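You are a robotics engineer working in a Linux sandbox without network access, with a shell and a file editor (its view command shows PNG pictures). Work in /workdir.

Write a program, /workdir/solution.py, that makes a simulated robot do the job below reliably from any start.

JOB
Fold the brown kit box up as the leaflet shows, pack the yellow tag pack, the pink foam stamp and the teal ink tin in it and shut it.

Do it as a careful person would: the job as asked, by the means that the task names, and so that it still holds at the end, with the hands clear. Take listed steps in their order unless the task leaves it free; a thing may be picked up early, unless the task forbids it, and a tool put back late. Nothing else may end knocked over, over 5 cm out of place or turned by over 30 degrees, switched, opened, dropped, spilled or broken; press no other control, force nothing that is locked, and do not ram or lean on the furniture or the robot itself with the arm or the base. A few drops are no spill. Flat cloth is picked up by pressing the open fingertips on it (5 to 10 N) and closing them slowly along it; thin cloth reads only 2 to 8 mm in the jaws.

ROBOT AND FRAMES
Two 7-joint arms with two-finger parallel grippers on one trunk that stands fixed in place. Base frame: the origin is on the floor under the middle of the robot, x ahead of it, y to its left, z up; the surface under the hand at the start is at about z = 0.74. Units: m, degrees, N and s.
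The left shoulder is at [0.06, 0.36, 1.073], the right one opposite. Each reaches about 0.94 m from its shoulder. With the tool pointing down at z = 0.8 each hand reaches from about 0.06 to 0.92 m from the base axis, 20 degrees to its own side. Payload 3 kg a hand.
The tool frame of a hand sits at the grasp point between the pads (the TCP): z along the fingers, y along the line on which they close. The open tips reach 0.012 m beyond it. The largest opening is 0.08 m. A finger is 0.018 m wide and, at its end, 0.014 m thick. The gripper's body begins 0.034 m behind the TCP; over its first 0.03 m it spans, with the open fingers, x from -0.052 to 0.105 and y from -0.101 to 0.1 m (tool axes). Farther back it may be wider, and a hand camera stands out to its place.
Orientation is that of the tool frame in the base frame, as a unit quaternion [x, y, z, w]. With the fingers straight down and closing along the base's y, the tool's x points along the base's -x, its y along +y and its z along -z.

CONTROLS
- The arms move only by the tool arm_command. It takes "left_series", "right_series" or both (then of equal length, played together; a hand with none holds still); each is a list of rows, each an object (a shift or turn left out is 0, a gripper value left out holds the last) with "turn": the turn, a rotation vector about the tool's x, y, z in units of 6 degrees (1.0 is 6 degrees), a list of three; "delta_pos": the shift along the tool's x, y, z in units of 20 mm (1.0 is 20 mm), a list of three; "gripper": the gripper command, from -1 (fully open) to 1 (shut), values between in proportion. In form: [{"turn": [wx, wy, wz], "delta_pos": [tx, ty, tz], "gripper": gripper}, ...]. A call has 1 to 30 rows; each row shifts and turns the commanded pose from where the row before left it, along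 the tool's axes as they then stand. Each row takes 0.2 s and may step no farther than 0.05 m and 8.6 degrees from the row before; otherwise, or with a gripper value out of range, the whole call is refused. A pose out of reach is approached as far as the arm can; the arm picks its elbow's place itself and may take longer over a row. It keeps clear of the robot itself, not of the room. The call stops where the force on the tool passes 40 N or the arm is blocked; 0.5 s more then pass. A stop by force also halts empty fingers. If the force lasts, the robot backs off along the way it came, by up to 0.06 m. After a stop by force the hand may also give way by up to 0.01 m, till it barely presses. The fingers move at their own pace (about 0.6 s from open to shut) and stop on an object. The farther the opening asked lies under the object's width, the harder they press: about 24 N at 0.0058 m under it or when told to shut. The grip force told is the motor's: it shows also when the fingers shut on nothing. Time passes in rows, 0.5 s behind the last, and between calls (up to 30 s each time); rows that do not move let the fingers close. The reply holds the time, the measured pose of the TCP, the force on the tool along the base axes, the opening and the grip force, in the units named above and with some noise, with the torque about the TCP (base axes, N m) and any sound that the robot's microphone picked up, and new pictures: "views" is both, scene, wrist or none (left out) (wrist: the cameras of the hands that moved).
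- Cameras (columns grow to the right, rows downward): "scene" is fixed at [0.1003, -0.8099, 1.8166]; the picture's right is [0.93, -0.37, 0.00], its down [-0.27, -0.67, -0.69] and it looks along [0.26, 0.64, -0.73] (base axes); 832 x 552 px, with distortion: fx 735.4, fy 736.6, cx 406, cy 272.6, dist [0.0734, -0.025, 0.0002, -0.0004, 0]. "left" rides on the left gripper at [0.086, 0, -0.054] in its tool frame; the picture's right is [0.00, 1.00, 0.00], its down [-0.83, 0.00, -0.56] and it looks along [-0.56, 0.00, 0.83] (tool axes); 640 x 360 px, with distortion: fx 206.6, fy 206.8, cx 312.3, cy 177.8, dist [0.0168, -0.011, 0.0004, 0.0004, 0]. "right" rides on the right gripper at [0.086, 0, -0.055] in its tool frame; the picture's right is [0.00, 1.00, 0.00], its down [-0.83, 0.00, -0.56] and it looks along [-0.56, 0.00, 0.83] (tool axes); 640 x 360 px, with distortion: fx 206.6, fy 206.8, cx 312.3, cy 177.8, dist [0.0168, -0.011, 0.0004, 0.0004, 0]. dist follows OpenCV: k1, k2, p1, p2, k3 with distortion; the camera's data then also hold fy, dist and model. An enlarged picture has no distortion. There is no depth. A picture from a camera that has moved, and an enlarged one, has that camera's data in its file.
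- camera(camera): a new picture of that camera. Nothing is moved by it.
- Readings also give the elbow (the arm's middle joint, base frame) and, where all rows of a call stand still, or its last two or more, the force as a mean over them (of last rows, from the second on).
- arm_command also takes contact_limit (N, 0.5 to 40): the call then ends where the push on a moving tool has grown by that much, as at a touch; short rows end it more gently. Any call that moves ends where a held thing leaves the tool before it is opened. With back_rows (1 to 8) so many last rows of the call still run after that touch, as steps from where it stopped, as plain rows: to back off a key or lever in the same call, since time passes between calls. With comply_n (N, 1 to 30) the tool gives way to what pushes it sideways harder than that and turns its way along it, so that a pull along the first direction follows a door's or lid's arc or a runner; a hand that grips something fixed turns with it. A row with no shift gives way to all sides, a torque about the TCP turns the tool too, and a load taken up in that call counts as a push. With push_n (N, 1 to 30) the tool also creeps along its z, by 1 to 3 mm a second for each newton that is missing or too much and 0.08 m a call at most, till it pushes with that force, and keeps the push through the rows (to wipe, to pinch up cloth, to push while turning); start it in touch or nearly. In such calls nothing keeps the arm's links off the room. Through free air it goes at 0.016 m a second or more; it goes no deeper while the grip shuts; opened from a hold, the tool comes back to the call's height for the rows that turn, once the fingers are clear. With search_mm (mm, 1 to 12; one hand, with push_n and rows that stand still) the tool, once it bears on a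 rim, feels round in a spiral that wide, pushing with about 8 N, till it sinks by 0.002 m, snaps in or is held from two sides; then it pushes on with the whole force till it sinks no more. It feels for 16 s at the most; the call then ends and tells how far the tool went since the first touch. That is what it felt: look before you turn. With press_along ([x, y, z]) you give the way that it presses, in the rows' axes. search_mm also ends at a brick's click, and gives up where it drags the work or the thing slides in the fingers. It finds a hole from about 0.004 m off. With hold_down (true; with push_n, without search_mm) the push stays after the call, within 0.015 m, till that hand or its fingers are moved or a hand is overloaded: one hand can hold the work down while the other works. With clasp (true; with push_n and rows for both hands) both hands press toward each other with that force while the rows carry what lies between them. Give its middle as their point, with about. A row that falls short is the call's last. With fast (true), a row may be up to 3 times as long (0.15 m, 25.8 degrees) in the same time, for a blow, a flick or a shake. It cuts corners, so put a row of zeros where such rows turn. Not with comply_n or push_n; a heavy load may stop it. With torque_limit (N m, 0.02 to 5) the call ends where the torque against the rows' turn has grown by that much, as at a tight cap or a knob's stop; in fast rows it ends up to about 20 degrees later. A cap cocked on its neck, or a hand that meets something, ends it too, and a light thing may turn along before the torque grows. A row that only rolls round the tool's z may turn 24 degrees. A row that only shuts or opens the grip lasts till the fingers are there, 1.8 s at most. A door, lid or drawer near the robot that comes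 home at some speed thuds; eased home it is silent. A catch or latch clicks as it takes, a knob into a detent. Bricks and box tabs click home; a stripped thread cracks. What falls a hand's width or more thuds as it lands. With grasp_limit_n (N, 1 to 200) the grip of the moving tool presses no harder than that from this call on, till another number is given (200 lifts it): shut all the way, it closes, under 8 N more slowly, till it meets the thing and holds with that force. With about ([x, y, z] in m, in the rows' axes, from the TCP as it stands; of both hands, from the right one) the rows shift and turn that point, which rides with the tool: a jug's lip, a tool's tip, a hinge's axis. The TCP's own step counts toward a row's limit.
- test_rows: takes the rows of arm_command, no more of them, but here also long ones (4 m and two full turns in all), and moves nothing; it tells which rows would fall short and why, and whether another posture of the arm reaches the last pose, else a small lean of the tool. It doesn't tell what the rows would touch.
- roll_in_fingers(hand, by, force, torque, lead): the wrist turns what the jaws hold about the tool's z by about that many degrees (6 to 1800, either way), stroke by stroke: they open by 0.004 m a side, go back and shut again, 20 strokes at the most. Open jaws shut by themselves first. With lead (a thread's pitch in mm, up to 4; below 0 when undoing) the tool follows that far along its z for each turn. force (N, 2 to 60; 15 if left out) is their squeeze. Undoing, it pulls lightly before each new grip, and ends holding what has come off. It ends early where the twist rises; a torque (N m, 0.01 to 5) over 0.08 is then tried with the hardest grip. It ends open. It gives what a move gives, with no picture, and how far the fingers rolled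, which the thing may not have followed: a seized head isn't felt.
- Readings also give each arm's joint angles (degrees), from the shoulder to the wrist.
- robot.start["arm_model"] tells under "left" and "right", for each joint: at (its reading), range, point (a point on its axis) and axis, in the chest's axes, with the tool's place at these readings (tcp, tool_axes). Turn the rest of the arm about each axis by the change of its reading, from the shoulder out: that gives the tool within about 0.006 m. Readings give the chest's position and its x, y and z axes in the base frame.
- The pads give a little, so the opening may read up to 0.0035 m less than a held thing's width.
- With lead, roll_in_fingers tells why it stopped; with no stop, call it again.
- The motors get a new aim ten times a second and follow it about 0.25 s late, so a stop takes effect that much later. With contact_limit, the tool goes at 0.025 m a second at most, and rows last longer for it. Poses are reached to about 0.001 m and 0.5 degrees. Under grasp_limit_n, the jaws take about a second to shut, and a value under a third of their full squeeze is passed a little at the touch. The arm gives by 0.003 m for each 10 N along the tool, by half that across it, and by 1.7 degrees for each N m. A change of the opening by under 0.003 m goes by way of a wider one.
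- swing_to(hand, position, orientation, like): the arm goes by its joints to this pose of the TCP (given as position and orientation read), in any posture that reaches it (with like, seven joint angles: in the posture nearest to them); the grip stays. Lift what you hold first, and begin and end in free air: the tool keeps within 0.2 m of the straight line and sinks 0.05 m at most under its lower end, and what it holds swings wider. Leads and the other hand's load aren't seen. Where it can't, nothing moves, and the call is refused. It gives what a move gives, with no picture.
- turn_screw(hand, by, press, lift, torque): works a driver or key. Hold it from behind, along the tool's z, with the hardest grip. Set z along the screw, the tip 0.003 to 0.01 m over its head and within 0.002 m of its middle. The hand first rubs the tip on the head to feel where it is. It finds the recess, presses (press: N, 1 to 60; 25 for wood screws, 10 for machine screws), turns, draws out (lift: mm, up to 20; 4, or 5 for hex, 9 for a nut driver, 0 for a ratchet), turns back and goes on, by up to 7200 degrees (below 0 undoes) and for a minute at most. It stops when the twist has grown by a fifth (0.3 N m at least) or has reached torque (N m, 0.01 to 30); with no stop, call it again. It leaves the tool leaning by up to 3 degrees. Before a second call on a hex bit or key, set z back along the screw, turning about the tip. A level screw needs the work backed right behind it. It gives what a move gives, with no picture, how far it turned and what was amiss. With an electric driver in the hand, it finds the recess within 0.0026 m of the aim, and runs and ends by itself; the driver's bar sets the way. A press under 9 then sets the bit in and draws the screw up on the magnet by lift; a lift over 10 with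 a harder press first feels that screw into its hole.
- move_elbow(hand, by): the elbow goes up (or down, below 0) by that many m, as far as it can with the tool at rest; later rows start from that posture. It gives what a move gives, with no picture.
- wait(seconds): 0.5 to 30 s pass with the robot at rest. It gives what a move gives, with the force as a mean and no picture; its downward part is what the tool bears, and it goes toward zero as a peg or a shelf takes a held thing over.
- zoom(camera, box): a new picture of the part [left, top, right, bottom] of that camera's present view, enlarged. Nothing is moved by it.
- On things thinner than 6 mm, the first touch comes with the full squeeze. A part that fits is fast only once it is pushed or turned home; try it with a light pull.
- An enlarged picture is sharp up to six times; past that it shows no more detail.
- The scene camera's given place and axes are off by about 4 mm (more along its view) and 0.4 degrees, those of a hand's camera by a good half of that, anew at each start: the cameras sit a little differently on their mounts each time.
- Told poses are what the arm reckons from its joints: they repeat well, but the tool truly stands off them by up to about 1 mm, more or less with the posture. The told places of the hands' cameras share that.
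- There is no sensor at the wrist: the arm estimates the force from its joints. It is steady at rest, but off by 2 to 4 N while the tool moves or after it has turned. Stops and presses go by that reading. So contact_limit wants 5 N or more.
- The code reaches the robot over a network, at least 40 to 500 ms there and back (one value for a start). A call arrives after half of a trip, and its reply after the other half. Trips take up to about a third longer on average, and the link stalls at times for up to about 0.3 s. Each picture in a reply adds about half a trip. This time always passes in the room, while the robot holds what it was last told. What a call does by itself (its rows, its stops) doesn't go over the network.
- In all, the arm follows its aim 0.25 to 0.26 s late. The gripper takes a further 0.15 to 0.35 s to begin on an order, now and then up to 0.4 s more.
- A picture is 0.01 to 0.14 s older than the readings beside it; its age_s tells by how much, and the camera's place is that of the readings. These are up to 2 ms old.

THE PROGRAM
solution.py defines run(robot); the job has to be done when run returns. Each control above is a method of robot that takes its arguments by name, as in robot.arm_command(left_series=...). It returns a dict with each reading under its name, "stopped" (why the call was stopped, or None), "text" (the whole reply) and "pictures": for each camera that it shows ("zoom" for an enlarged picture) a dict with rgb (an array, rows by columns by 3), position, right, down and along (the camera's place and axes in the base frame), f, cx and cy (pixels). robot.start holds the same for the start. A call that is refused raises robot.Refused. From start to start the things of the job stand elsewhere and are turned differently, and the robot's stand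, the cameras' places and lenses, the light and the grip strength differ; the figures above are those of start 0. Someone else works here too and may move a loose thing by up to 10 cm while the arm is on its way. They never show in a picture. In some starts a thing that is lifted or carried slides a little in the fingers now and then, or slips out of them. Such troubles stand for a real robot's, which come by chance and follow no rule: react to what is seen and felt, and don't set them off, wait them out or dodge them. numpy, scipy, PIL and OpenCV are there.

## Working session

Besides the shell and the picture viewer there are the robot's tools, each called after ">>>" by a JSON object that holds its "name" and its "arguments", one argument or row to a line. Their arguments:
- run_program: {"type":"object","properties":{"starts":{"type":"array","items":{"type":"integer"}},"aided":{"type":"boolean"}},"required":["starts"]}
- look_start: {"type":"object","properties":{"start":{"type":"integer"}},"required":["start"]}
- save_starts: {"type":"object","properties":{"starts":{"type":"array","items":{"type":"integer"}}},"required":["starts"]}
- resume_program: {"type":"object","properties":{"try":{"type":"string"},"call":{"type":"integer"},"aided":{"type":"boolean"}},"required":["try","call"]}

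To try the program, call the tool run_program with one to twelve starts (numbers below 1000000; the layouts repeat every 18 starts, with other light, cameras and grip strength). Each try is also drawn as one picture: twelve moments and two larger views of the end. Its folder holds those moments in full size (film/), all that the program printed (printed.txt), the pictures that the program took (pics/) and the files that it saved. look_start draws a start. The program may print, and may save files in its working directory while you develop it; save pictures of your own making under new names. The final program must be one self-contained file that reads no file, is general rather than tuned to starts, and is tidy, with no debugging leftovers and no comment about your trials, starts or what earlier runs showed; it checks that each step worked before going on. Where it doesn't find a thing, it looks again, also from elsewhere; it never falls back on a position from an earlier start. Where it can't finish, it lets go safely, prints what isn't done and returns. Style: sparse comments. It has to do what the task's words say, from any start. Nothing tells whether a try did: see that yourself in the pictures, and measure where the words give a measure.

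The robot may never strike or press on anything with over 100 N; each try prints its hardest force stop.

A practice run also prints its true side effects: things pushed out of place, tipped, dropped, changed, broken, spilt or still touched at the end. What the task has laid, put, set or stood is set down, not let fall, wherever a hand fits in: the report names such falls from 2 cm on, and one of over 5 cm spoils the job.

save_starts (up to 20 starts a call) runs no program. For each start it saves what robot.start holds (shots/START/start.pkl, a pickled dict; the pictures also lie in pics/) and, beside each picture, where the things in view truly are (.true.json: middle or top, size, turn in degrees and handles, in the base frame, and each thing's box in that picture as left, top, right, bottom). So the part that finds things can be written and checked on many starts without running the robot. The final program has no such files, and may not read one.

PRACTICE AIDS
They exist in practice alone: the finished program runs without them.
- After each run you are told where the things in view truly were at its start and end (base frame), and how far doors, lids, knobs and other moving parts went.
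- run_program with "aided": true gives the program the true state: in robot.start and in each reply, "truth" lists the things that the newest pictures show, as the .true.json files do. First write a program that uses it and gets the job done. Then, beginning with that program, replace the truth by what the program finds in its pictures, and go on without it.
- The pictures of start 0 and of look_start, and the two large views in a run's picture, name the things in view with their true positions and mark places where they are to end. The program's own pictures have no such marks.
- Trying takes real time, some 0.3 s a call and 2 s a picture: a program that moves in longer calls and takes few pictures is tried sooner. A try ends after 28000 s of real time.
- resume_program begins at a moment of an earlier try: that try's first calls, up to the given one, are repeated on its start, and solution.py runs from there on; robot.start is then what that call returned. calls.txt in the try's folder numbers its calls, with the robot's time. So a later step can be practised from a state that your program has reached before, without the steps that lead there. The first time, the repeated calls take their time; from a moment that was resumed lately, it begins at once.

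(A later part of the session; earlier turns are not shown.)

>>> {"name": "run_program", "arguments": {
  "starts": [198,200,202,203,205,206,208,209,211,212,214,215],
  "aided": false
}}

```text
start 198: the program ran to its end; ended at 737 s after 397 calls; force stops 0; side effects: none; picture: runs/072_start198/film.png
truly, at the start (base frame, m): brown kit box middle [0.525, -0.039, 0.747], turned 177.0 degrees; yellow tag pack middle [0.67, 0.307, 0.755], turned -99.0 degrees; brown kit box inside top [0.525, -0.041, 0.749], turned 177.0 degrees; pink foam stamp middle [0.393, 0.193, 0.756], turned 125.0 degrees; teal ink tin middle [0.519, 0.41, 0.755], turned 104.0 degrees; brown kit box back wall middle [0.519, -0.148, 0.747], turned to -0.0 degrees (shut 90.0, open 0.0); black work board middle [0.614, -0.066, 0.743], turned -93.0 degrees; brown kit box right back ear middle [0.402, -0.14, 0.747], turned to 0.0 degrees (shut 90.0, open 0.0); brown kit box right side middle [0.407, -0.033, 0.747], turned to 0.0 degrees (shut 90.0, open 0.0); brown kit box left back ear middle [0.637, -0.153, 0.747], turned to 0.0 degrees (shut 90.0, open 0.0); brown kit box left side middle [0.643, -0.046, 0.747], turned to 0.0 degrees (shut 90.0, open 0.0); brown kit box lid middle [0.514, -0.25, 0.747], turned to 0.0 degrees (shut 90.0, open 0.0); brown kit box front wall middle [0.531, 0.069, 0.747], turned to -0.0 degrees (shut 90.0, open 0.0); brown kit box right lid wing middle [0.406, -0.248, 0.747], turned to 0.0 degrees (shut 90.0, open 0.0); leaflet middle [0.786, -0.076, 0.879], turned -93.0 degrees; brown kit box left lid wing middle [0.621, -0.26, 0.747], turned to 0.0 degrees (shut 90.0, open 0.0)
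truly, at the end (base frame, m): brown kit box wall top middle [0.5, 0.005, 0.801], turned to 85.1 degrees (shut 90.0, open 0.0); brown kit box front wall middle [0.5, 0.008, 0.774], turned to 89.5 degrees (shut 90.0, open 0.0); brown kit box inner wall middle [0.5, 0.001, 0.775], turned to 94.1 degrees (shut 90.0, open 0.0); brown kit box lid middle [0.506, -0.078, 0.797], turned to 92.0 degrees (shut 90.0, open 0.0); brown kit box left lid wing middle [0.594, -0.069, 0.777], turned to 88.0 degrees (shut 90.0, open 0.0); brown kit box left side middle [0.597, -0.067, 0.774], turned to 89.6 degrees (shut 90.0, open 0.0); brown kit box right side middle [0.415, -0.081, 0.774], turned to 89.9 degrees (shut 90.0, open 0.0); black work board middle [0.615, -0.066, 0.743], turned -93.0 degrees; brown kit box back wall middle [0.512, -0.155, 0.774], turned to 90.5 degrees (shut 90.0, open 0.0); leaflet middle [0.786, -0.076, 0.879], turned -93.0 degrees
truly, parts that move: brown kit box back wall turns from 90 (shut) to 0 (open) degrees: -0 at the start, -5.1 to 90.5 on the way, 90.5 at the end; brown kit box right back ear turns from 90 (shut) to 0 (open) degrees: 0 at the start, -38 to 159.6 on the way, 92.4 at the end; brown kit box right side turns from 90 (shut) to 0 (open) degrees: 0 at the start, -5 to 149.3 on the way, 89.9 at the end; brown kit box left back ear turns from 90 (shut) to 0 (open) degrees: 0 at the start, -24.2 to 158.7 on the way, 92.4 at the end; brown kit box left side turns from 90 (shut) to 0 (open) degrees: 0 at the start, 0 to 145.1 on the way, 89.6 at the end; brown kit box lid turns from 90 (shut) to 0 (open) degrees: 0 at the start, -3 to 92 on the way, 92 at the end; brown kit box front wall turns from 90 (shut) to 0 (open) degrees: -0 at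 the start, -0 to 90.6 on the way, 89.5 at the end; brown kit box right lid wing turns from 90 (shut) to 0 (open) degrees: 0 at the start, -3.5 to 112.3 on the way, 88.1 at the end
park: stopped in row 4 (left hand): the held thing left the tool; the commanded pose is now the measured one
pack: stopped in row 3 (left hand): the held thing left the tool; the commanded pose is now the measured one
The box is folded, packed and shut.

start 200: the program ran to its end; ended at 656 s after 339 calls; force stops 0; side effects: none; picture: runs/072_start200/film.png
truly, at the start (base frame, m): brown kit box middle [0.521, -0.045, 0.747], turned 180.0 degrees; yellow tag pack middle [0.678, 0.225, 0.755], turned 147.0 degrees; brown kit box inside top [0.521, -0.047, 0.749], turned 180.0 degrees; pink foam stamp middle [0.391, 0.297, 0.756], turned -85.0 degrees; teal ink tin middle [0.472, 0.339, 0.756], turned -29.0 degrees; leaflet middle [0.782, -0.067, 0.879], turned -90.0 degrees; brown kit box left back ear middle [0.638, -0.153, 0.747], turned to 0.0 degrees (shut 90.0, open 0.0); brown kit box back wall middle [0.52, -0.153, 0.747], turned to -0.0 degrees (shut 90.0, open 0.0); black work board middle [0.611, -0.067, 0.743], turned -90.0 degrees; brown kit box left side middle [0.639, -0.045, 0.747], turned to 0.0 degrees (shut 90.0, open 0.0); brown kit box left lid wing middle [0.627, -0.26, 0.747], turned to 0.0 degrees (shut 90.0, open 0.0); brown kit box lid middle [0.52, -0.256, 0.747], turned to 0.0 degrees (shut 90.0, open 0.0); brown kit box right back ear middle [0.402, -0.152, 0.747], turned to 0.0 degrees (shut 90.0, open 0.0); brown kit box right lid wing middle [0.413, -0.259, 0.747], turned to 0.0 degrees (shut 90.0, open 0.0); brown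 kit box right side middle [0.402, -0.045, 0.747], turned to 0.0 degrees (shut 90.0, open 0.0); brown kit box left front ear middle [0.639, 0.062, 0.747], turned to -0.0 degrees (shut 90.0, open 0.0)
truly, at the end (base frame, m): brown kit box wall top middle [0.502, 0.006, 0.801], turned to 83.5 degrees (shut 90.0, open 0.0); brown kit box front wall middle [0.501, 0.009, 0.774], turned to 89.5 degrees (shut 90.0, open 0.0); brown kit box inner wall middle [0.502, 0.002, 0.775], turned to 95.7 degrees (shut 90.0, open 0.0); brown kit box lid middle [0.508, -0.077, 0.797], turned to 91.9 degrees (shut 90.0, open 0.0); brown kit box left lid wing middle [0.596, -0.067, 0.777], turned to 88.0 degrees (shut 90.0, open 0.0); brown kit box left side middle [0.599, -0.065, 0.774], turned to 89.7 degrees (shut 90.0, open 0.0); brown kit box right side middle [0.417, -0.08, 0.774], turned to 89.9 degrees (shut 90.0, open 0.0); black work board middle [0.611, -0.067, 0.743], turned -90.0 degrees; brown kit box back wall middle [0.515, -0.153, 0.774], turned to 90.5 degrees (shut 90.0, open 0.0); leaflet middle [0.783, -0.067, 0.879], turned -90.0 degrees
truly, parts that move: brown kit box left back ear turns from 90 (shut) to 0 (open) degrees: 0 at the start, -25 to 159.5 on the way, 92 at the end; brown kit box back wall turns from 90 (shut) to 0 (open) degrees: -0 at the start, -5.4 to 90.5 on the way, 90.5 at the end; brown kit box left side turns from 90 (shut) to 0 (open) degrees: 0 at the start, 0 to 145.4 on the way, 89.7 at the end; brown kit box left lid wing turns from 90 (shut) to 0 (open) degrees: 0 at the start, 0 to 111.5 on the way, 88 at the end; brown kit box lid turns from 90 (shut) to 0 (open) degrees: 0 at the start, -3.1 to 91.9 on the way, 91.9 at the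 end; brown kit box right back ear turns from 90 (shut) to 0 (open) degrees: 0 at the start, -39 to 156.9 on the way, 90.9 at the end; brown kit box right lid wing turns from 90 (shut) to 0 (open) degrees: 0 at the start, -7.3 to 110.7 on the way, 88.1 at the end; brown kit box right side turns from 90 (shut) to 0 (open) degrees: 0 at the start, -4.9 to 149.5 on the way, 89.9 at the end
The box is folded, packed and shut.

start 202: the program ran to its end; ended at 601 s after 351 calls; force stops 0; side effects: none; picture: runs/072_start202/film.png
truly, at the start (base frame, m): brown kit box middle [0.574, 0.065, 0.747], turned -178.0 degrees; yellow tag pack middle [0.58, 0.321, 0.755], turned -101.0 degrees; brown kit box inside top [0.574, 0.064, 0.749], turned -178.0 degrees; pink foam stamp middle [0.692, 0.357, 0.756], turned 76.0 degrees; teal ink tin middle [0.592, 0.48, 0.756], turned 78.0 degrees; brown kit box right back ear middle [0.459, -0.046, 0.747], turned to 0.0 degrees (shut 90.0, open 0.0); brown kit box back wall middle [0.577, -0.043, 0.747], turned to -0.0 degrees (shut 90.0, open 0.0); brown kit box right side middle [0.455, 0.061, 0.747], turned to 0.0 degrees (shut 90.0, open 0.0); brown kit box right lid wing middle [0.474, -0.153, 0.747], turned to 0.0 degrees (shut 90.0, open 0.0); brown kit box lid middle [0.581, -0.146, 0.747], turned to 0.0 degrees (shut 90.0, open 0.0); black work board middle [0.664, 0.047, 0.743], turned -88.0 degrees; brown kit box left back ear middle [0.695, -0.038, 0.747], turned to 0.0 degrees (shut 90.0, open 0.0); brown kit box right front ear middle [0.452, 0.169, 0.747], turned to -0.0 degrees (shut 90.0, open 0.0); brown kit box front wall middle [0.57, 0.174, 0.747], turned to -0.0 degrees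 (shut 90.0, open 0.0); brown kit box left side middle [0.692, 0.07, 0.747], turned to 0.0 degrees (shut 90.0, open 0.0); brown kit box wall top middle [0.569, 0.203, 0.747], turned to -0.0 degrees (shut 90.0, open 0.0)
truly, at the end (base frame, m): brown kit box middle [0.563, -0.073, 0.747], turned -175.0 degrees; brown kit box wall top middle [0.556, 0.005, 0.801], turned to 82.4 degrees (shut 90.0, open 0.0); brown kit box front wall middle [0.556, 0.008, 0.774], turned to 89.5 degrees (shut 90.0, open 0.0); brown kit box inner wall middle [0.557, 0.001, 0.775], turned to 96.7 degrees (shut 90.0, open 0.0); brown kit box lid middle [0.564, -0.078, 0.797], turned to 91.9 degrees (shut 90.0, open 0.0); brown kit box right lid wing middle [0.476, -0.083, 0.777], turned to 88.1 degrees (shut 90.0, open 0.0); brown kit box right side middle [0.472, -0.082, 0.774], turned to 89.9 degrees (shut 90.0, open 0.0); brown kit box left side middle [0.655, -0.065, 0.774], turned to 89.7 degrees (shut 90.0, open 0.0); black work board middle [0.665, 0.047, 0.743], turned -88.0 degrees; brown kit box back wall middle [0.571, -0.154, 0.774], turned to 90.5 degrees (shut 90.0, open 0.0); leaflet middle [0.836, 0.053, 0.879], turned -88.0 degrees; yellow t-shirt middle [0.751, -0.689, 0.773], its own corners (two of the hem, then the upper outer ends) [[0.841, -0.658, 0.75], [0.759, -0.651, 0.741], [0.68, -0.619, 0.745], [0.787, -0.775, 0.741]], the middle of its top edge [0.67, -0.727, 0.754], 20% lying open
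truly, parts that move: brown kit box right back ear turns from 90 (shut) to 0 (open) degrees: 0 at the start, -34.4 to 158.3 on the way, 91.3 at the end; brown kit box back wall turns from 90 (shut) to 0 (open) degrees: -0 at the start, -0.3 to 90.5 on the way, 90.5 at the end; brown kit box right side turns from 90 (shut) to 0 (open) degrees: 0 at the start, -4.5 to 148.4 on the way, 89.9 at the end; brown kit box right lid wing turns from 90 (shut) to 0 (open) degrees: 0 at the start, -6.9 to 112.6 on the way, 88.1 at the end; brown kit box lid turns from 90 (shut) to 0 (open) degrees: 0 at the start, -3.6 to 91.9 on the way, 91.9 at the end; brown kit box left back ear turns from 90 (shut) to 0 (open) degrees: 0 at the start, -27.9 to 158.2 on the way, 90.9 at the end; brown kit box right front ear turns from 90 (shut) to 0 (open) degrees: -0 at the start, -34.5 to 149 on the way, 89.6 at the end; brown kit box front wall turns from 90 (shut) to 0 (open) degrees: -0 at the start, -0 to 90.6 on the way, 89.5 at the end
pack: stopped in row 8 (left hand): the held thing left the tool; the commanded pose is now the measured one
The box is folded, packed and shut.

start 203: the program ran to its end; ended at 592 s after 356 calls; force stops 0; side effects: none; picture: runs/072_start203/film.png
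truly, at the start (base frame, m): brown kit box middle [0.581, -0.086, 0.747], turned -174.0 degrees; yellow tag pack middle [0.633, 0.231, 0.755], turned 80.0 degrees; brown kit box inside top [0.581, -0.088, 0.749], turned -174.0 degrees; pink foam stamp middle [0.498, 0.208, 0.756], turned 28.0 degrees; teal ink tin middle [0.476, 0.355, 0.754], turned -83.0 degrees; brown kit box back wall middle [0.592, -0.194, 0.747], turned to -0.0 degrees (shut 90.0, open 0.0); brown kit box left back ear middle [0.709, -0.181, 0.747], turned to 0.0 degrees (shut 90.0, open 0.0); black work board middle [0.672, -0.098, 0.743], turned -84.0 degrees; leaflet middle [0.843, -0.08, 0.879], turned -84.0 degrees; brown kit box lid middle [0.603, -0.296, 0.747], turned to 0.0 degrees (shut 90.0, open 0.0); brown kit box left side middle [0.698, -0.074, 0.747], turned to 0.0 degrees (shut 90.0, open 0.0); brown kit box left lid wing middle [0.71, -0.288, 0.747], turned to 0.0 degrees (shut 90.0, open 0.0); brown kit box right back ear middle [0.475, -0.206, 0.747], turned to 0.0 degrees (shut 90.0, open 0.0); brown kit box right side middle [0.463, -0.099, 0.747], turned to 0.0 degrees (shut 90.0, open 0.0); brown kit box right lid wing middle [0.496, -0.311, 0.747], turned to 0.0 degrees (shut 90.0, open 0.0); brown kit box front wall middle [0.569, 0.022, 0.747], turned to -0.0 degrees (shut 90.0, open 0.0)
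truly, at the end (base frame, m): brown kit box wall top middle [0.548, 0.002, 0.801], turned to 82.2 degrees (shut 90.0, open 0.0); brown kit box front wall middle [0.548, 0.006, 0.774], turned to 89.5 degrees (shut 90.0, open 0.0); brown kit box inner wall middle [0.549, -0.001, 0.775], turned to 96.9 degrees (shut 90.0, open 0.0); brown kit box lid middle [0.555, -0.08, 0.798], turned to 91.7 degrees (shut 90.0, open 0.0); brown kit box right side middle [0.463, -0.083, 0.774], turned to 89.8 degrees (shut 90.0, open 0.0); brown kit box left side middle [0.646, -0.069, 0.774], turned to 89.8 degrees (shut 90.0, open 0.0); brown kit box back wall middle [0.56, -0.157, 0.774], turned to 90.5 degrees (shut 90.0, open 0.0); black work board middle [0.673, -0.098, 0.743], turned -84.0 degrees; leaflet middle [0.844, -0.08, 0.879], turned -84.0 degrees
truly, parts that move: brown kit box back wall turns from 90 (shut) to 0 (open) degrees: -0 at the start, -5.3 to 90.5 on the way, 90.5 at the end; brown kit box left back ear turns from 90 (shut) to 0 (open) degrees: 0 at the start, -26.8 to 162 on the way, 93.2 at the end; brown kit box lid turns from 90 (shut) to 0 (open) degrees: 0 at the start, -3.2 to 91.7 on the way, 91.7 at the end; brown kit box left side turns from 90 (shut) to 0 (open) degrees: 0 at the start, 0 to 146 on the way, 89.8 at the end; brown kit box left lid wing turns from 90 (shut) to 0 (open) degrees: 0 at the start, -0.1 to 109 on the way, 88.1 at the end; brown kit box right back ear turns from 90 (shut) to 0 (open) degrees: 0 at the start, -39.3 to 156.7 on the way, 90.1 at the end; brown kit box right side turns from 90 (shut) to 0 (open) degrees: 0 at the start, -5.1 to 149.6 on the way, 89.8 at the end; brown kit box right lid wing turns from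 90 (shut) to 0 (open) degrees: 0 at the start, -5.2 to 111.9 on the way, 88 at the end
pack: stopped in row 11 (left hand): the held thing left the tool; the commanded pose is now the measured one
The box is folded, packed and shut.

start 205: the program ran to its end; ended at 669 s after 342 calls; force stops 0; side effects: none; picture: runs/072_start205/film.png
truly, at the start (base frame, m): brown kit box middle [0.548, 0.038, 0.747], turned 174.0 degrees; yellow tag pack middle [0.679, 0.364, 0.755], turned 26.0 degrees; brown kit box inside top [0.548, 0.036, 0.749], turned 174.0 degrees; pink foam stamp middle [0.484, 0.346, 0.756], turned -72.0 degrees; teal ink tin middle [0.612, 0.276, 0.756], turned 67.0 degrees; brown kit box back wall middle [0.537, -0.07, 0.747], turned to -0.0 degrees (shut 90.0, open 0.0); brown kit box right back ear middle [0.419, -0.057, 0.747], turned to 0.0 degrees (shut 90.0, open 0.0); brown kit box right side middle [0.43, 0.05, 0.747], turned to 0.0 degrees (shut 90.0, open 0.0); brown kit box lid middle [0.526, -0.172, 0.747], turned to 0.0 degrees (shut 90.0, open 0.0); brown kit box right lid wing middle [0.419, -0.164, 0.747], turned to 0.0 degrees (shut 90.0, open 0.0); black work board middle [0.635, 0.007, 0.743], turned -96.0 degrees; brown kit box left back ear middle [0.654, -0.081, 0.747], turned to 0.0 degrees (shut 90.0, open 0.0); brown kit box left side middle [0.665, 0.026, 0.747], turned to 0.0 degrees (shut 90.0, open 0.0); brown kit box left lid wing middle [0.633, -0.187, 0.747], turned to 0.0 degrees (shut 90.0, open 0.0); brown kit box front wall middle [0.559, 0.146, 0.747], turned to -0.0 degrees (shut 90.0, open 0.0); brown kit box right front ear middle [0.442, 0.157, 0.747], turned to -0.0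 degrees (shut 90.0, open 0.0)
truly, at the end (base frame, m): brown kit box wall top middle [0.505, 0.006, 0.801], turned to 85.7 degrees (shut 90.0, open 0.0); brown kit box front wall middle [0.504, 0.009, 0.774], turned to 89.5 degrees (shut 90.0, open 0.0); brown kit box inner wall middle [0.505, 0.002, 0.775], turned to 93.5 degrees (shut 90.0, open 0.0); brown kit box lid middle [0.51, -0.077, 0.797], turned to 92.0 degrees (shut 90.0, open 0.0); brown kit box left side middle [0.601, -0.067, 0.774], turned to 89.8 degrees (shut 90.0, open 0.0); black work board middle [0.635, 0.007, 0.743], turned -96.0 degrees; brown kit box right lid wing middle [0.422, -0.08, 0.777], turned to 88.1 degrees (shut 90.0, open 0.0); brown kit box right side middle [0.418, -0.079, 0.774], turned to 89.8 degrees (shut 90.0, open 0.0); brown kit box back wall middle [0.515, -0.154, 0.774], turned to 90.5 degrees (shut 90.0, open 0.0); leaflet middle [0.806, -0.011, 0.879], turned -96.0 degrees
truly, parts that move: brown kit box back wall turns from 90 (shut) to 0 (open) degrees: -0 at the start, -5.4 to 90.6 on the way, 90.5 at the end; brown kit box right back ear turns from 90 (shut) to 0 (open) degrees: 0 at the start, -39.5 to 160.1 on the way, 92.8 at the end; brown kit box right side turns from 90 (shut) to 0 (open) degrees: 0 at the start, -4.6 to 149.7 on the way, 89.8 at the end; brown kit box lid turns from 90 (shut) to 0 (open) degrees: 0 at the start, -3.3 to 92 on the way, 92 at the end; brown kit box right lid wing turns from 90 (shut) to 0 (open) degrees: 0 at the start, -2.4 to 110.4 on the way, 88.1 at the end; brown kit box left back ear turns from 90 (shut) to 0 (open) degrees: 0 at the start, -24.7 to 160.7 on the way, 92.7 at the end; brown kit box left side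 turns from 90 (shut) to 0 (open) degrees: 0 at the start, 0 to 145.2 on the way, 89.8 at the end; brown kit box left lid wing turns from 90 (shut) to 0 (open) degrees: 0 at the start, 0 to 111.4 on the way, 88 at the end
The box is folded, packed and shut.

start 206: the program ran to its end; ended at 606 s after 359 calls; force stops 0; side effects: none; picture: runs/072_start206/film.png
truly, at the start (base frame, m): brown kit box middle [0.654, -0.009, 0.747], turned -170.0 degrees; yellow tag pack middle [0.696, 0.382, 0.755], turned -174.0 degrees; brown kit box inside top [0.654, -0.011, 0.749], turned -170.0 degrees; pink foam stamp middle [0.467, 0.268, 0.756], turned -74.0 degrees; teal ink tin middle [0.473, 0.146, 0.756], turned -2.0 degrees; brown kit box right side middle [0.538, -0.029, 0.747], turned to 0.0 degrees (shut 90.0, open 0.0); brown kit box right back ear middle [0.556, -0.135, 0.747], turned to 0.0 degrees (shut 90.0, open 0.0); brown kit box right front ear middle [0.52, 0.078, 0.747], turned to -0.0 degrees (shut 90.0, open 0.0); brown kit box right lid wing middle [0.584, -0.238, 0.747], turned to 0.0 degrees (shut 90.0, open 0.0); brown kit box back wall middle [0.672, -0.116, 0.747], turned to -0.0 degrees (shut 90.0, open 0.0); brown kit box front wall middle [0.636, 0.098, 0.747], turned to -0.0 degrees (shut 90.0, open 0.0); brown kit box wall top middle [0.631, 0.127, 0.747], turned to -0.0 degrees (shut 90.0, open 0.0); brown kit box lid middle [0.689, -0.217, 0.747], turned to 0.0 degrees (shut 90.0, open 0.0); brown kit box inner wall middle [0.626, 0.156, 0.747], turned to -0.0 degrees (shut 90.0, open 0.0); black work board middle [0.746, -0.015, 0.743], turned -80.0 degrees; brown kit box left side middle [0.771, 0.011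, 0.747], turned to 0.0 degrees (shut 90.0, open 0.0)
truly, at the end (base frame, m): brown kit box wall top middle [0.602, 0.007, 0.801], turned to 82.8 degrees (shut 90.0, open 0.0); brown kit box front wall middle [0.602, 0.01, 0.774], turned to 89.5 degrees (shut 90.0, open 0.0); brown kit box inner wall middle [0.602, 0.003, 0.775], turned to 96.4 degrees (shut 90.0, open 0.0); brown kit box lid middle [0.608, -0.076, 0.797], turned to 92.0 degrees (shut 90.0, open 0.0); brown kit box right lid wing middle [0.52, -0.08, 0.777], turned to 88.0 degrees (shut 90.0, open 0.0); brown kit box right side middle [0.516, -0.078, 0.774], turned to 89.8 degrees (shut 90.0, open 0.0); brown kit box left side middle [0.699, -0.066, 0.774], turned to 89.5 degrees (shut 90.0, open 0.0); brown kit box back wall middle [0.613, -0.153, 0.774], turned to 90.5 degrees (shut 90.0, open 0.0); black work board middle [0.747, -0.015, 0.743], turned -80.0 degrees; leaflet middle [0.916, 0.013, 0.879], turned -80.0 degrees; yellow t-shirt middle [0.751, -0.688, 0.773], its own corners (two of the hem, then the upper outer ends) [[0.841, -0.658, 0.75], [0.759, -0.651, 0.741], [0.68, -0.619, 0.745], [0.788, -0.774, 0.741]], the middle of its top edge [0.671, -0.727, 0.754], 20% lying open
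truly, parts that move: brown kit box right side turns from 90 (shut) to 0 (open) degrees: 0 at the start, -4.5 to 147.1 on the way, 89.8 at the end; brown kit box right back ear turns from 90 (shut) to 0 (open) degrees: 0 at the start, -28.6 to 159.7 on the way, 92.1 at the end; brown kit box right front ear turns from 90 (shut) to 0 (open) degrees: -0 at the start, -28.7 to 147.1 on the way, 89.6 at the end; brown kit box right lid wing turns from 90 (shut) to 0 (open) degrees: 0 at the start, -5.4 to 110.3 on the way, 88 at the end; brown kit box back wall turns from 90 (shut) to 0 (open) degrees: -0 at the start, -5.3 to 90.5 on the way, 90.5 at the end; brown kit box front wall turns from 90 (shut) to 0 (open) degrees: -0 at the start, -0 to 90.6 on the way, 89.5 at the end; brown kit box wall top turns from 90 (shut) to 0 (open) degrees: -0 at the start, -0.1 to 97.7 on the way, 82.8 at the end; brown kit box lid turns from 90 (shut) to 0 (open) degrees: 0 at the start, -3 to 92 on the way, 92 at the end
The box is folded, packed and shut.

start 208: the program ran to its end; ended at 634 s after 337 calls; force stops 0; side effects: none; picture: runs/072_start208/film.png
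truly, at the start (base frame, m): brown kit box middle [0.601, -0.076, 0.747], turned -173.0 degrees; yellow tag pack middle [0.641, 0.295, 0.755], turned -25.0 degrees; brown kit box inside top [0.601, -0.077, 0.749], turned -173.0 degrees; pink foam stamp middle [0.406, 0.207, 0.756], turned 73.0 degrees; teal ink tin middle [0.45, 0.322, 0.756], turned -88.0 degrees; brown kit box back wall middle [0.615, -0.183, 0.747], turned to -0.0 degrees (shut 90.0, open 0.0); black work board middle [0.693, -0.085, 0.743], turned -83.0 degrees; brown kit box left back ear middle [0.732, -0.167, 0.747], turned to 0.0 degrees (shut 90.0, open 0.0); brown kit box right back ear middle [0.498, -0.197, 0.747], turned to 0.0 degrees (shut 90.0, open 0.0); brown kit box left side middle [0.718, -0.06, 0.747], turned to 0.0 degrees (shut 90.0, open 0.0); brown kit box right side middle [0.484, -0.091, 0.747], turned to 0.0 degrees (shut 90.0, open 0.0); leaflet middle [0.864, -0.063, 0.879], turned -83.0 degrees; brown kit box lid middle [0.628, -0.285, 0.747], turned to 0.0 degrees (shut 90.0, open 0.0); brown kit box front wall middle [0.587, 0.032, 0.747], turned to -0.0 degrees (shut 90.0, open 0.0); brown kit box left lid wing middle [0.735, -0.275, 0.747], turned to 0.0 degrees (shut 90.0, open 0.0); brown kit box right lid wing middle [0.522, -0.302, 0.747], turned to 0.0 degrees (shut 90.0, open 0.0)
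truly, at the end (base frame, m): brown kit box wall top middle [0.557, 0.005, 0.801], turned to 84.0 degrees (shut 90.0, open 0.0); brown kit box front wall middle [0.557, 0.008, 0.774], turned to 89.5 degrees (shut 90.0, open 0.0); brown kit box inner wall middle [0.558, 0.001, 0.775], turned to 95.1 degrees (shut 90.0, open 0.0); brown kit box lid middle [0.565, -0.078, 0.797], turned to 92.0 degrees (shut 90.0, open 0.0); brown kit box right side middle [0.473, -0.081, 0.774], turned to 89.9 degrees (shut 90.0, open 0.0); brown kit box left side middle [0.655, -0.065, 0.774], turned to 89.9 degrees (shut 90.0, open 0.0); brown kit box back wall middle [0.571, -0.154, 0.774], turned to 90.5 degrees (shut 90.0, open 0.0); black work board middle [0.694, -0.086, 0.743], turned -83.0 degrees; leaflet middle [0.864, -0.063, 0.879], turned -83.0 degrees
truly, parts that move: brown kit box back wall turns from 90 (shut) to 0 (open) degrees: -0 at the start, -5.7 to 90.6 on the way, 90.5 at the end; brown kit box left back ear turns from 90 (shut) to 0 (open) degrees: 0 at the start, -24.6 to 158.9 on the way, 92.5 at the end; brown kit box right back ear turns from 90 (shut) to 0 (open) degrees: 0 at the start, -34.9 to 161 on the way, 93.5 at the end; brown kit box left side turns from 90 (shut) to 0 (open) degrees: 0 at the start, 0 to 145.2 on the way, 89.9 at the end; brown kit box right side turns from 90 (shut) to 0 (open) degrees: 0 at the start, -4.4 to 148.6 on the way, 89.9 at the end; brown kit box lid turns from 90 (shut) to 0 (open) degrees: 0 at the start, -3.3 to 92 on the way, 92 at the end; brown kit box front wall turns from 90 (shut) to 0 (open) degrees: -0 at the start, -0 to 90.6 on the way, 89.5 at the end; brown kit box left lid wing turns from 90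 (shut) to 0 (open) degrees: 0 at the start, 0 to 109.7 on the way, 88.1 at the end
The box is folded, packed and shut.

start 209: the program ran to its end; ended at 660 s after 337 calls; force stops 0; side effects: none; picture: runs/072_start209/film.png
truly, at the start (base frame, m): brown kit box middle [0.598, -0.097, 0.747], turned -175.0 degrees; yellow tag pack middle [0.485, 0.178, 0.755], turned -28.0 degrees; brown kit box inside top [0.598, -0.099, 0.749], turned -175.0 degrees; pink foam stamp middle [0.724, 0.192, 0.756], turned -90.0 degrees; teal ink tin middle [0.61, 0.147, 0.756], turned 97.0 degrees; brown kit box back wall middle [0.607, -0.205, 0.747], turned to -0.0 degrees (shut 90.0, open 0.0); brown kit box lid middle [0.616, -0.308, 0.747], turned to 0.0 degrees (shut 90.0, open 0.0); brown kit box right back ear middle [0.49, -0.214, 0.747], turned to 0.0 degrees (shut 90.0, open 0.0); brown kit box left back ear middle [0.725, -0.195, 0.747], turned to 0.0 degrees (shut 90.0, open 0.0); brown kit box right lid wing middle [0.509, -0.32, 0.747], turned to 0.0 degrees (shut 90.0, open 0.0); brown kit box left lid wing middle [0.723, -0.302, 0.747], turned to 0.0 degrees (shut 90.0, open 0.0); black work board middle [0.69, -0.111, 0.743], turned -85.0 degrees; brown kit box right side middle [0.481, -0.107, 0.747], turned to 0.0 degrees (shut 90.0, open 0.0); brown kit box lid flap middle [0.624, -0.406, 0.747], turned to 0.0 degrees (shut 90.0, open 0.0); brown kit box left side middle [0.716, -0.087, 0.747], turned to 0.0 degrees (shut 90.0, open 0.0); leaflet middle [0.861, -0.097, 0.879], turned -85.0 degrees
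truly, at the end (base frame, m): brown kit box wall top middle [0.554, 0.004, 0.801], turned to 82.4 degrees (shut 90.0, open 0.0); brown kit box front wall middle [0.554, 0.007, 0.774], turned to 89.5 degrees (shut 90.0, open 0.0); brown kit box inner wall middle [0.554, 0.0, 0.775], turned to 96.8 degrees (shut 90.0, open 0.0); brown kit box lid middle [0.56, -0.079, 0.797], turned to 92.0 degrees (shut 90.0, open 0.0); brown kit box right side middle [0.468, -0.081, 0.774], turned to 89.8 degrees (shut 90.0, open 0.0); brown kit box left side middle [0.651, -0.068, 0.774], turned to 89.8 degrees (shut 90.0, open 0.0); brown kit box back wall middle [0.565, -0.156, 0.774], turned to 90.5 degrees (shut 90.0, open 0.0); black work board middle [0.69, -0.112, 0.743], turned -85.0 degrees; leaflet middle [0.861, -0.097, 0.879], turned -85.0 degrees
truly, parts that move: brown kit box back wall turns from 90 (shut) to 0 (open) degrees: -0 at the start, -6 to 90.5 on the way, 90.5 at the end; brown kit box lid turns from 90 (shut) to 0 (open) degrees: 0 at the start, -3.5 to 92 on the way, 92 at the end; brown kit box right back ear turns from 90 (shut) to 0 (open) degrees: 0 at the start, -37.7 to 156.7 on the way, 90.9 at the end; brown kit box left back ear turns from 90 (shut) to 0 (open) degrees: 0 at the start, -27.9 to 161 on the way, 93.1 at the end; brown kit box right lid wing turns from 90 (shut) to 0 (open) degrees: 0 at the start, -6.3 to 111.1 on the way, 88.1 at the end; brown kit box left lid wing turns from 90 (shut) to 0 (open) degrees: 0 at the start, 0 to 107.4 on the way, 88.1 at the end; brown kit box right side turns from 90 (shut) to 0 (open) degrees: 0 at the start, -4.5 to 149.2 on the way, 89.8 at the end; brown kit box lid flap turns from 90 (shut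) to 0 (open) degrees: 0 at the start, 0 to 159.4 on the way, 92.7 at the end
The box is folded, packed and shut.

start 211: the program ran to its end; ended at 576 s after 333 calls; force stops 0; side effects: none; picture: runs/072_start211/film.png
truly, at the start (base frame, m): brown kit box middle [0.537, 0.01, 0.747], turned -177.0 degrees; yellow tag pack middle [0.655, 0.321, 0.755], turned -92.0 degrees; brown kit box inside top [0.537, 0.009, 0.749], turned -177.0 degrees; pink foam stamp middle [0.477, 0.25, 0.756], turned 86.0 degrees; teal ink tin middle [0.549, 0.361, 0.756], turned -9.0 degrees; leaflet middle [0.799, 0.003, 0.879], turned -87.0 degrees; black work board middle [0.628, -0.006, 0.743], turned -87.0 degrees; brown kit box back wall middle [0.543, -0.098, 0.747], turned to -0.0 degrees (shut 90.0, open 0.0); brown kit box left side middle [0.655, 0.017, 0.747], turned to 0.0 degrees (shut 90.0, open 0.0); brown kit box left back ear middle [0.661, -0.091, 0.747], turned to 0.0 degrees (shut 90.0, open 0.0); brown kit box lid middle [0.549, -0.201, 0.747], turned to 0.0 degrees (shut 90.0, open 0.0); brown kit box left lid wing middle [0.656, -0.198, 0.747], turned to 0.0 degrees (shut 90.0, open 0.0); brown kit box front wall middle [0.531, 0.119, 0.747], turned to -0.0 degrees (shut 90.0, open 0.0); brown kit box left front ear middle [0.649, 0.124, 0.747], turned to -0.0 degrees (shut 90.0, open 0.0); brown kit box right side middle [0.419, 0.004, 0.747], turned to 0.0 degrees (shut 90.0, open 0.0); brown kit box right back ear middle [0.425, -0.103, 0.747], turned to 0.0 degrees (shut 90.0, open 0.0)
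truly, at the end (base frame, m): brown kit box wall top middle [0.521, 0.008, 0.801], turned to 83.3 degrees (shut 90.0, open 0.0); brown kit box front wall middle [0.52, 0.012, 0.774], turned to 89.5 degrees (shut 90.0, open 0.0); brown kit box inner wall middle [0.521, 0.005, 0.775], turned to 95.8 degrees (shut 90.0, open 0.0); brown kit box lid middle [0.527, -0.074, 0.797], turned to 91.9 degrees (shut 90.0, open 0.0); brown kit box left side middle [0.618, -0.063, 0.774], turned to 89.8 degrees (shut 90.0, open 0.0); brown kit box right side middle [0.435, -0.077, 0.774], turned to 89.8 degrees (shut 90.0, open 0.0); black work board middle [0.628, -0.006, 0.743], turned -87.0 degrees; brown kit box back wall middle [0.533, -0.151, 0.774], turned to 90.5 degrees (shut 90.0, open 0.0); leaflet middle [0.8, 0.003, 0.879], turned -87.0 degrees
truly, parts that move: brown kit box back wall turns from 90 (shut) to 0 (open) degrees: -0 at the start, -0.6 to 90.5 on the way, 90.5 at the end; brown kit box left side turns from 90 (shut) to 0 (open) degrees: 0 at the start, 0 to 146.1 on the way, 89.8 at the end; brown kit box left back ear turns from 90 (shut) to 0 (open) degrees: 0 at the start, -27.2 to 158.3 on the way, 91 at the end; brown kit box lid turns from 90 (shut) to 0 (open) degrees: 0 at the start, -3.4 to 91.9 on the way, 91.9 at the end; brown kit box left lid wing turns from 90 (shut) to 0 (open) degrees: 0 at the start, -0.1 to 110.7 on the way, 88.1 at the end; brown kit box front wall turns from 90 (shut) to 0 (open) degrees: -0 at the start, -0 to 90.6 on the way, 89.5 at the end; brown kit box left front ear turns from 90 (shut) to 0 (open) degrees: -0 at the start, -27.2 to 142.5 on the way, 89.6 at the end; brown kit box right side turns from 90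 (shut) to 0 (open) degrees: 0 at the start, -4.9 to 149 on the way, 89.8 at the end
The box is folded, packed and shut.

start 212: the program ran to its end; ended at 765 s after 433 calls; force stops 8, the hardest at 52 N; side effects: none; picture: runs/072_start212/film.png
truly, at the start (base frame, m): brown kit box middle [0.689, 0.049, 0.747], turned -177.0 degrees; yellow tag pack middle [0.684, 0.384, 0.755], turned 67.0 degrees; brown kit box inside top [0.689, 0.048, 0.749], turned -177.0 degrees; pink foam stamp middle [0.622, 0.469, 0.756], turned 36.0 degrees; teal ink tin middle [0.804, 0.265, 0.756], turned 174.0 degrees; brown kit box right back ear middle [0.576, -0.064, 0.747], turned to 0.0 degrees (shut 90.0, open 0.0); brown kit box right side middle [0.571, 0.044, 0.747], turned to 0.0 degrees (shut 90.0, open 0.0); brown kit box right lid wing middle [0.592, -0.17, 0.747], turned to 0.0 degrees (shut 90.0, open 0.0); brown kit box right front ear middle [0.566, 0.151, 0.747], turned to -0.0 degrees (shut 90.0, open 0.0); brown kit box back wall middle [0.694, -0.059, 0.747], turned to -0.0 degrees (shut 90.0, open 0.0); brown kit box inner wall middle [0.681, 0.217, 0.747], turned to -0.0 degrees (shut 90.0, open 0.0)
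truly, at the end (base frame, m): brown kit box middle [0.655, -0.037, 0.747], turned -169.0 degrees; yellow tag pack middle [0.681, -0.035, 0.758], turned 8.0 degrees; brown kit box inside top [0.655, -0.038, 0.749], turned -169.0 degrees; pink foam stamp middle [0.628, -0.077, 0.759], turned 9.0 degrees; teal ink tin middle [0.617, -0.031, 0.759], turned 164.0 degrees; brown kit box inner wall middle [0.637, 0.059, 0.801], turned to 58.3 degrees (shut 90.0, open 0.0); brown kit box right front ear middle [0.577, 0.03, 0.776], turned to 86.1 degrees (shut 90.0, open 0.0); brown kit box wall top middle [0.632, 0.082, 0.786], turned to 54.8 degrees (shut 90.0, open 0.0); brown kit box front wall middle [0.636, 0.063, 0.765], turned to 41.4 degrees (shut 90.0, open 0.0); brown kit box right side middle [0.563, -0.054, 0.774], turned to 85.6 degrees (shut 90.0, open 0.0); brown kit box right lid wing middle [0.57, -0.163, 0.867], turned to 1.4 degrees (shut 90.0, open 0.0); brown kit box lid middle [0.676, -0.143, 0.863], turned to 47.9 degrees (shut 90.0, open 0.0); brown kit box lid flap middle [0.67, -0.114, 0.936], turned to 91.5 degrees (shut 90.0, open 0.0); brown kit box right back ear middle [0.607, -0.125, 0.776], turned to 91.3 degrees (shut 90.0, open 0.0); brown kit box left side middle [0.747, -0.019, 0.774], turned to 84.8 degrees (shut 90.0, open 0.0); brown kit box left lid wing middle [0.781, -0.122, 0.867], turned to 0.6 degrees (shut 90.0, open 0.0)
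truly, parts that move: brown kit box right back ear turns from 90 (shut) to 0 (open) degrees: 0 at the start, -27.9 to 159 on the way, 91.3 at the end; brown kit box right side turns from 90 (shut) to 0 (open) degrees: 0 at the start, -3.7 to 146.4 on the way, 85.6 at the end; brown kit box right lid wing turns from 90 (shut) to 0 (open) degrees: 0 at the start, -6.4 to 95.1 on the way, 1.4 at the end; brown kit box right front ear turns from 90 (shut) to 0 (open) degrees: -0 at the start, -27.9 to 148.8 on the way, 86.1 at the end; brown kit box back wall turns from 90 (shut) to 0 (open) degrees: -0 at the start, -5.2 to 92.3 on the way, 48.2 at the end; brown kit box inner wall turns from 90 (shut) to 0 (open) degrees: -0 at the start, -0 to 109.4 on the way, 58.3 at the end; brown kit box lid turns from 90 (shut) to 0 (open) degrees: 0 at the start, -3.1 to 89 on the way, 47.9 at the end; brown kit box front wall turns from 90 (shut) to 0 (open) degrees: -0 at the start, -0 to 90.6 on the way, 41.4 at the end
carry: stopped in row 2 (left hand): the force on the tool passed its limit at 40 N (the readings are from after the stop); the commanded pose is now the measured one
carry: stopped in row 2 (left hand): the force on the tool passed its limit at 40 N (the readings are from after the stop); the commanded pose is now the measured one
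carry: stopped in row 2 (left hand): the force on the tool passed its limit at 40 N (the readings are from after the stop); the commanded pose is now the measured one
shut: the lid is half shut
carry: stopped in row 2 (left hand): the force on the tool passed its limit at 40 N (the readings are from after the stop); the commanded pose is now the measured one
shut: the box is not to be seen
carry: stopped in row 2 (left hand): the force on the tool passed its limit at 52 N (the readings are from after the stop); the commanded pose is now the measured one
shut: the box is not to be seen
carry: stopped in row 2 (left hand): the force on the tool passed its limit at 44 N (the readings are from after the stop); the commanded pose is now the measured one
carry: stopped in row 2 (left hand): the force on the tool passed its limit at 51 N (the readings are from after the stop); the commanded pose is now the measured one
carry: stopped in row 2 (left hand): the force on the tool passed its limit at 40 N (the readings are from after the stop); the commanded pose is now the measured one
shut: the box is not to be seen
Giving up: the step 'shut' did not hold. Not done: shutting the lid.

start 214: the program ran to its end; ended at 846 s after 564 calls; force stops 0; side effects: none; picture: runs/072_start214/film.png
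truly, at the start (base frame, m): brown kit box middle [0.727, -0.003, 0.747], turned 175.0 degrees; yellow tag pack middle [0.752, 0.246, 0.755], turned 129.0 degrees; brown kit box inside top [0.727, -0.005, 0.749], turned 175.0 degrees; pink foam stamp middle [0.803, 0.447, 0.754], turned -88.0 degrees; teal ink tin middle [0.703, 0.451, 0.754], turned 126.0 degrees; brown kit box right back ear middle [0.6, -0.1, 0.747], turned to 0.0 degrees (shut 90.0, open 0.0); brown kit box right lid wing middle [0.6, -0.207, 0.747], turned to 0.0 degrees (shut 90.0, open 0.0); brown kit box right side middle [0.609, 0.008, 0.747], turned to 0.0 degrees (shut 90.0, open 0.0); brown kit box back wall middle [0.717, -0.111, 0.747], turned to -0.0 degrees (shut 90.0, open 0.0); brown kit box lid middle [0.708, -0.214, 0.747], turned to 0.0 degrees (shut 90.0, open 0.0); brown kit box right front ear middle [0.619, 0.115, 0.747], turned to -0.0 degrees (shut 90.0, open 0.0); brown kit box lid flap middle [0.699, -0.312, 0.747], turned to 0.0 degrees (shut 90.0, open 0.0); brown kit box front wall middle [0.737, 0.105, 0.747], turned to -0.0 degrees (shut 90.0, open 0.0); black work board middle [0.815, -0.033, 0.743], turned -95.0 degrees; brown kit box left back ear middle [0.835, -0.121, 0.747], turned to 0.0 degrees (shut 90.0, open 0.0); brown kit box left lid wing middle [0.814, -0.227, 0.747], turned to 0.0 degrees (shut 90.0, open 0.0)
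truly, at the end (base frame, m): brown kit box middle [0.646, -0.077, 0.747], turned -177.0 degrees; yellow tag pack middle [0.68, -0.079, 0.758], turned -177.0 degrees; pink foam stamp middle [0.892, 0.493, 0.75], turned -89.0 degrees; teal ink tin middle [0.703, 0.452, 0.754], turned 126.0 degrees; brown kit box lid flap middle [0.656, -0.272, 0.917], turned to 92.5 degrees (shut 90.0, open 0.0); brown kit box lid middle [0.655, -0.244, 0.844], turned to 11.1 degrees (shut 90.0, open 0.0); brown kit box right lid wing middle [0.555, -0.238, 0.857], turned to 53.8 degrees (shut 90.0, open 0.0); brown kit box left lid wing middle [0.753, -0.228, 0.856], turned to 52.1 degrees (shut 90.0, open 0.0); brown kit box back wall middle [0.651, -0.179, 0.765], turned to 41.8 degrees (shut 90.0, open 0.0); brown kit box right side middle [0.555, -0.082, 0.774], turned to 90.2 degrees (shut 90.0, open 0.0); brown kit box wall top middle [0.642, 0.001, 0.801], turned to 81.6 degrees (shut 90.0, open 0.0); brown kit box left side middle [0.737, -0.072, 0.774], turned to 90.3 degrees (shut 90.0, open 0.0); brown kit box front wall middle [0.642, 0.005, 0.774], turned to 89.5 degrees (shut 90.0, open 0.0); brown kit box inner wall middle [0.642, -0.003, 0.775], turned to 97.6 degrees (shut 90.0, open 0.0); black work board middle [0.815, -0.033, 0.743], turned -95.0 degrees
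truly, parts that move: brown kit box right back ear turns from 90 (shut) to 0 (open) degrees: 0 at the start, -27.2 to 159.9 on the way, 92.3 at the end; brown kit box right lid wing turns from 90 (shut) to 0 (open) degrees: 0 at the start, -2.3 to 95.9 on the way, 53.8 at the end; brown kit box right side turns from 90 (shut) to 0 (open) degrees: 0 at the start, -3.4 to 146.1 on the way, 90.2 at the end; brown kit box back wall turns from 90 (shut) to 0 (open) degrees: -0 at the start, -5.4 to 90.5 on the way, 41.8 at the end; brown kit box lid turns from 90 (shut) to 0 (open) degrees: 0 at the start, -3.3 to 26.9 on the way, 11.1 at the end; brown kit box right front ear turns from 90 (shut) to 0 (open) degrees: -0 at the start, -27.2 to 147.1 on the way, 89.6 at the end; brown kit box lid flap turns from 90 (shut) to 0 (open) degrees: 0 at the start, 0 to 159.7 on the way, 92.5 at the end; brown kit box front wall turns from 90 (shut) to 0 (open) degrees: -0 at the start, -0 to 90.7 on the way, 89.5 at the end
pack: the board is out of view
pack: the board is out of view
pack: the board is out of view
pack: the board is out of view
pack: the board is out of view
pack: the board is out of view
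pack: the board is out of view
pack: the board is out of view
pack: the board is out of view
pack: the board is out of view
Giving up: the pink foam stamp is not in the box. Not done: packing, shutting the lid.

start 215: the program ran to its end; ended at 611 s after 328 calls; force stops 0; side effects: none; picture: runs/072_start215/film.png
truly, at the start (base frame, m): brown kit box middle [0.57, -0.037, 0.747], turned 179.0 degrees; yellow tag pack middle [0.658, 0.339, 0.755], turned 58.0 degrees; brown kit box inside top [0.57, -0.039, 0.749], turned 179.0 degrees; pink foam stamp middle [0.559, 0.211, 0.756], turned 84.0 degrees; teal ink tin middle [0.681, 0.226, 0.756], turned 119.0 degrees; brown kit box right side middle [0.452, -0.036, 0.747], turned to 0.0 degrees (shut 90.0, open 0.0); brown kit box right back ear middle [0.45, -0.143, 0.747], turned to 0.0 degrees (shut 90.0, open 0.0); brown kit box back wall middle [0.568, -0.146, 0.747], turned to -0.0 degrees (shut 90.0, open 0.0); brown kit box right front ear middle [0.453, 0.072, 0.747], turned to -0.0 degrees (shut 90.0, open 0.0); brown kit box front wall middle [0.571, 0.071, 0.747], turned to -0.0 degrees (shut 90.0, open 0.0); black work board middle [0.659, -0.06, 0.743], turned -91.0 degrees; brown kit box right lid wing middle [0.46, -0.251, 0.747], turned to 0.0 degrees (shut 90.0, open 0.0); brown kit box wall top middle [0.571, 0.101, 0.747], turned to -0.0 degrees (shut 90.0, open 0.0); brown kit box lid middle [0.567, -0.249, 0.747], turned to 0.0 degrees (shut 90.0, open 0.0); brown kit box left side middle [0.688, -0.039, 0.747], turned to 0.0 degrees (shut 90.0, open 0.0); brown kit box inner wall middle [0.572, 0.13, 0.747], turned to -0.0 degrees (shut 90.0, open 0.0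)
truly, at the end (base frame, m): brown kit box wall top middle [0.546, 0.004, 0.801], turned to 83.0 degrees (shut 90.0, open 0.0); brown kit box front wall middle [0.546, 0.008, 0.774], turned to 89.5 degrees (shut 90.0, open 0.0); brown kit box inner wall middle [0.546, 0.001, 0.775], turned to 96.1 degrees (shut 90.0, open 0.0); brown kit box lid middle [0.554, -0.078, 0.798], turned to 91.7 degrees (shut 90.0, open 0.0); brown kit box right side middle [0.462, -0.082, 0.774], turned to 89.9 degrees (shut 90.0, open 0.0); brown kit box left side middle [0.644, -0.066, 0.774], turned to 89.8 degrees (shut 90.0, open 0.0); black work board middle [0.66, -0.06, 0.743], turned -91.0 degrees; brown kit box back wall middle [0.561, -0.155, 0.774], turned to 90.5 degrees (shut 90.0, open 0.0); leaflet middle [0.832, -0.062, 0.879], turned -91.0 degrees
truly, parts that move: brown kit box right side turns from 90 (shut) to 0 (open) degrees: 0 at the start, -5.3 to 147.4 on the way, 89.9 at the end; brown kit box right back ear turns from 90 (shut) to 0 (open) degrees: 0 at the start, -30 to 155.7 on the way, 90.1 at the end; brown kit box back wall turns from 90 (shut) to 0 (open) degrees: -0 at the start, -3.9 to 90.5 on the way, 90.5 at the end; brown kit box right front ear turns from 90 (shut) to 0 (open) degrees: -0 at the start, -30 to 149.2 on the way, 89.6 at the end; brown kit box front wall turns from 90 (shut) to 0 (open) degrees: -0 at the start, -0 to 90.6 on the way, 89.5 at the end; brown kit box right lid wing turns from 90 (shut) to 0 (open) degrees: 0 at the start, -5.6 to 112.3 on the way, 88.1 at the end; brown kit box wall top turns from 90 (shut) to 0 (open) degrees: -0 at the start, -0.1 to 97.7 on the way, 83 at the end; brown kit box lid turns from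 90 (shut) to 0 (open) degrees: 0 at the start, -3.6 to 91.7 on the way, 91.7 at the end
The box is folded, packed and shut.
```

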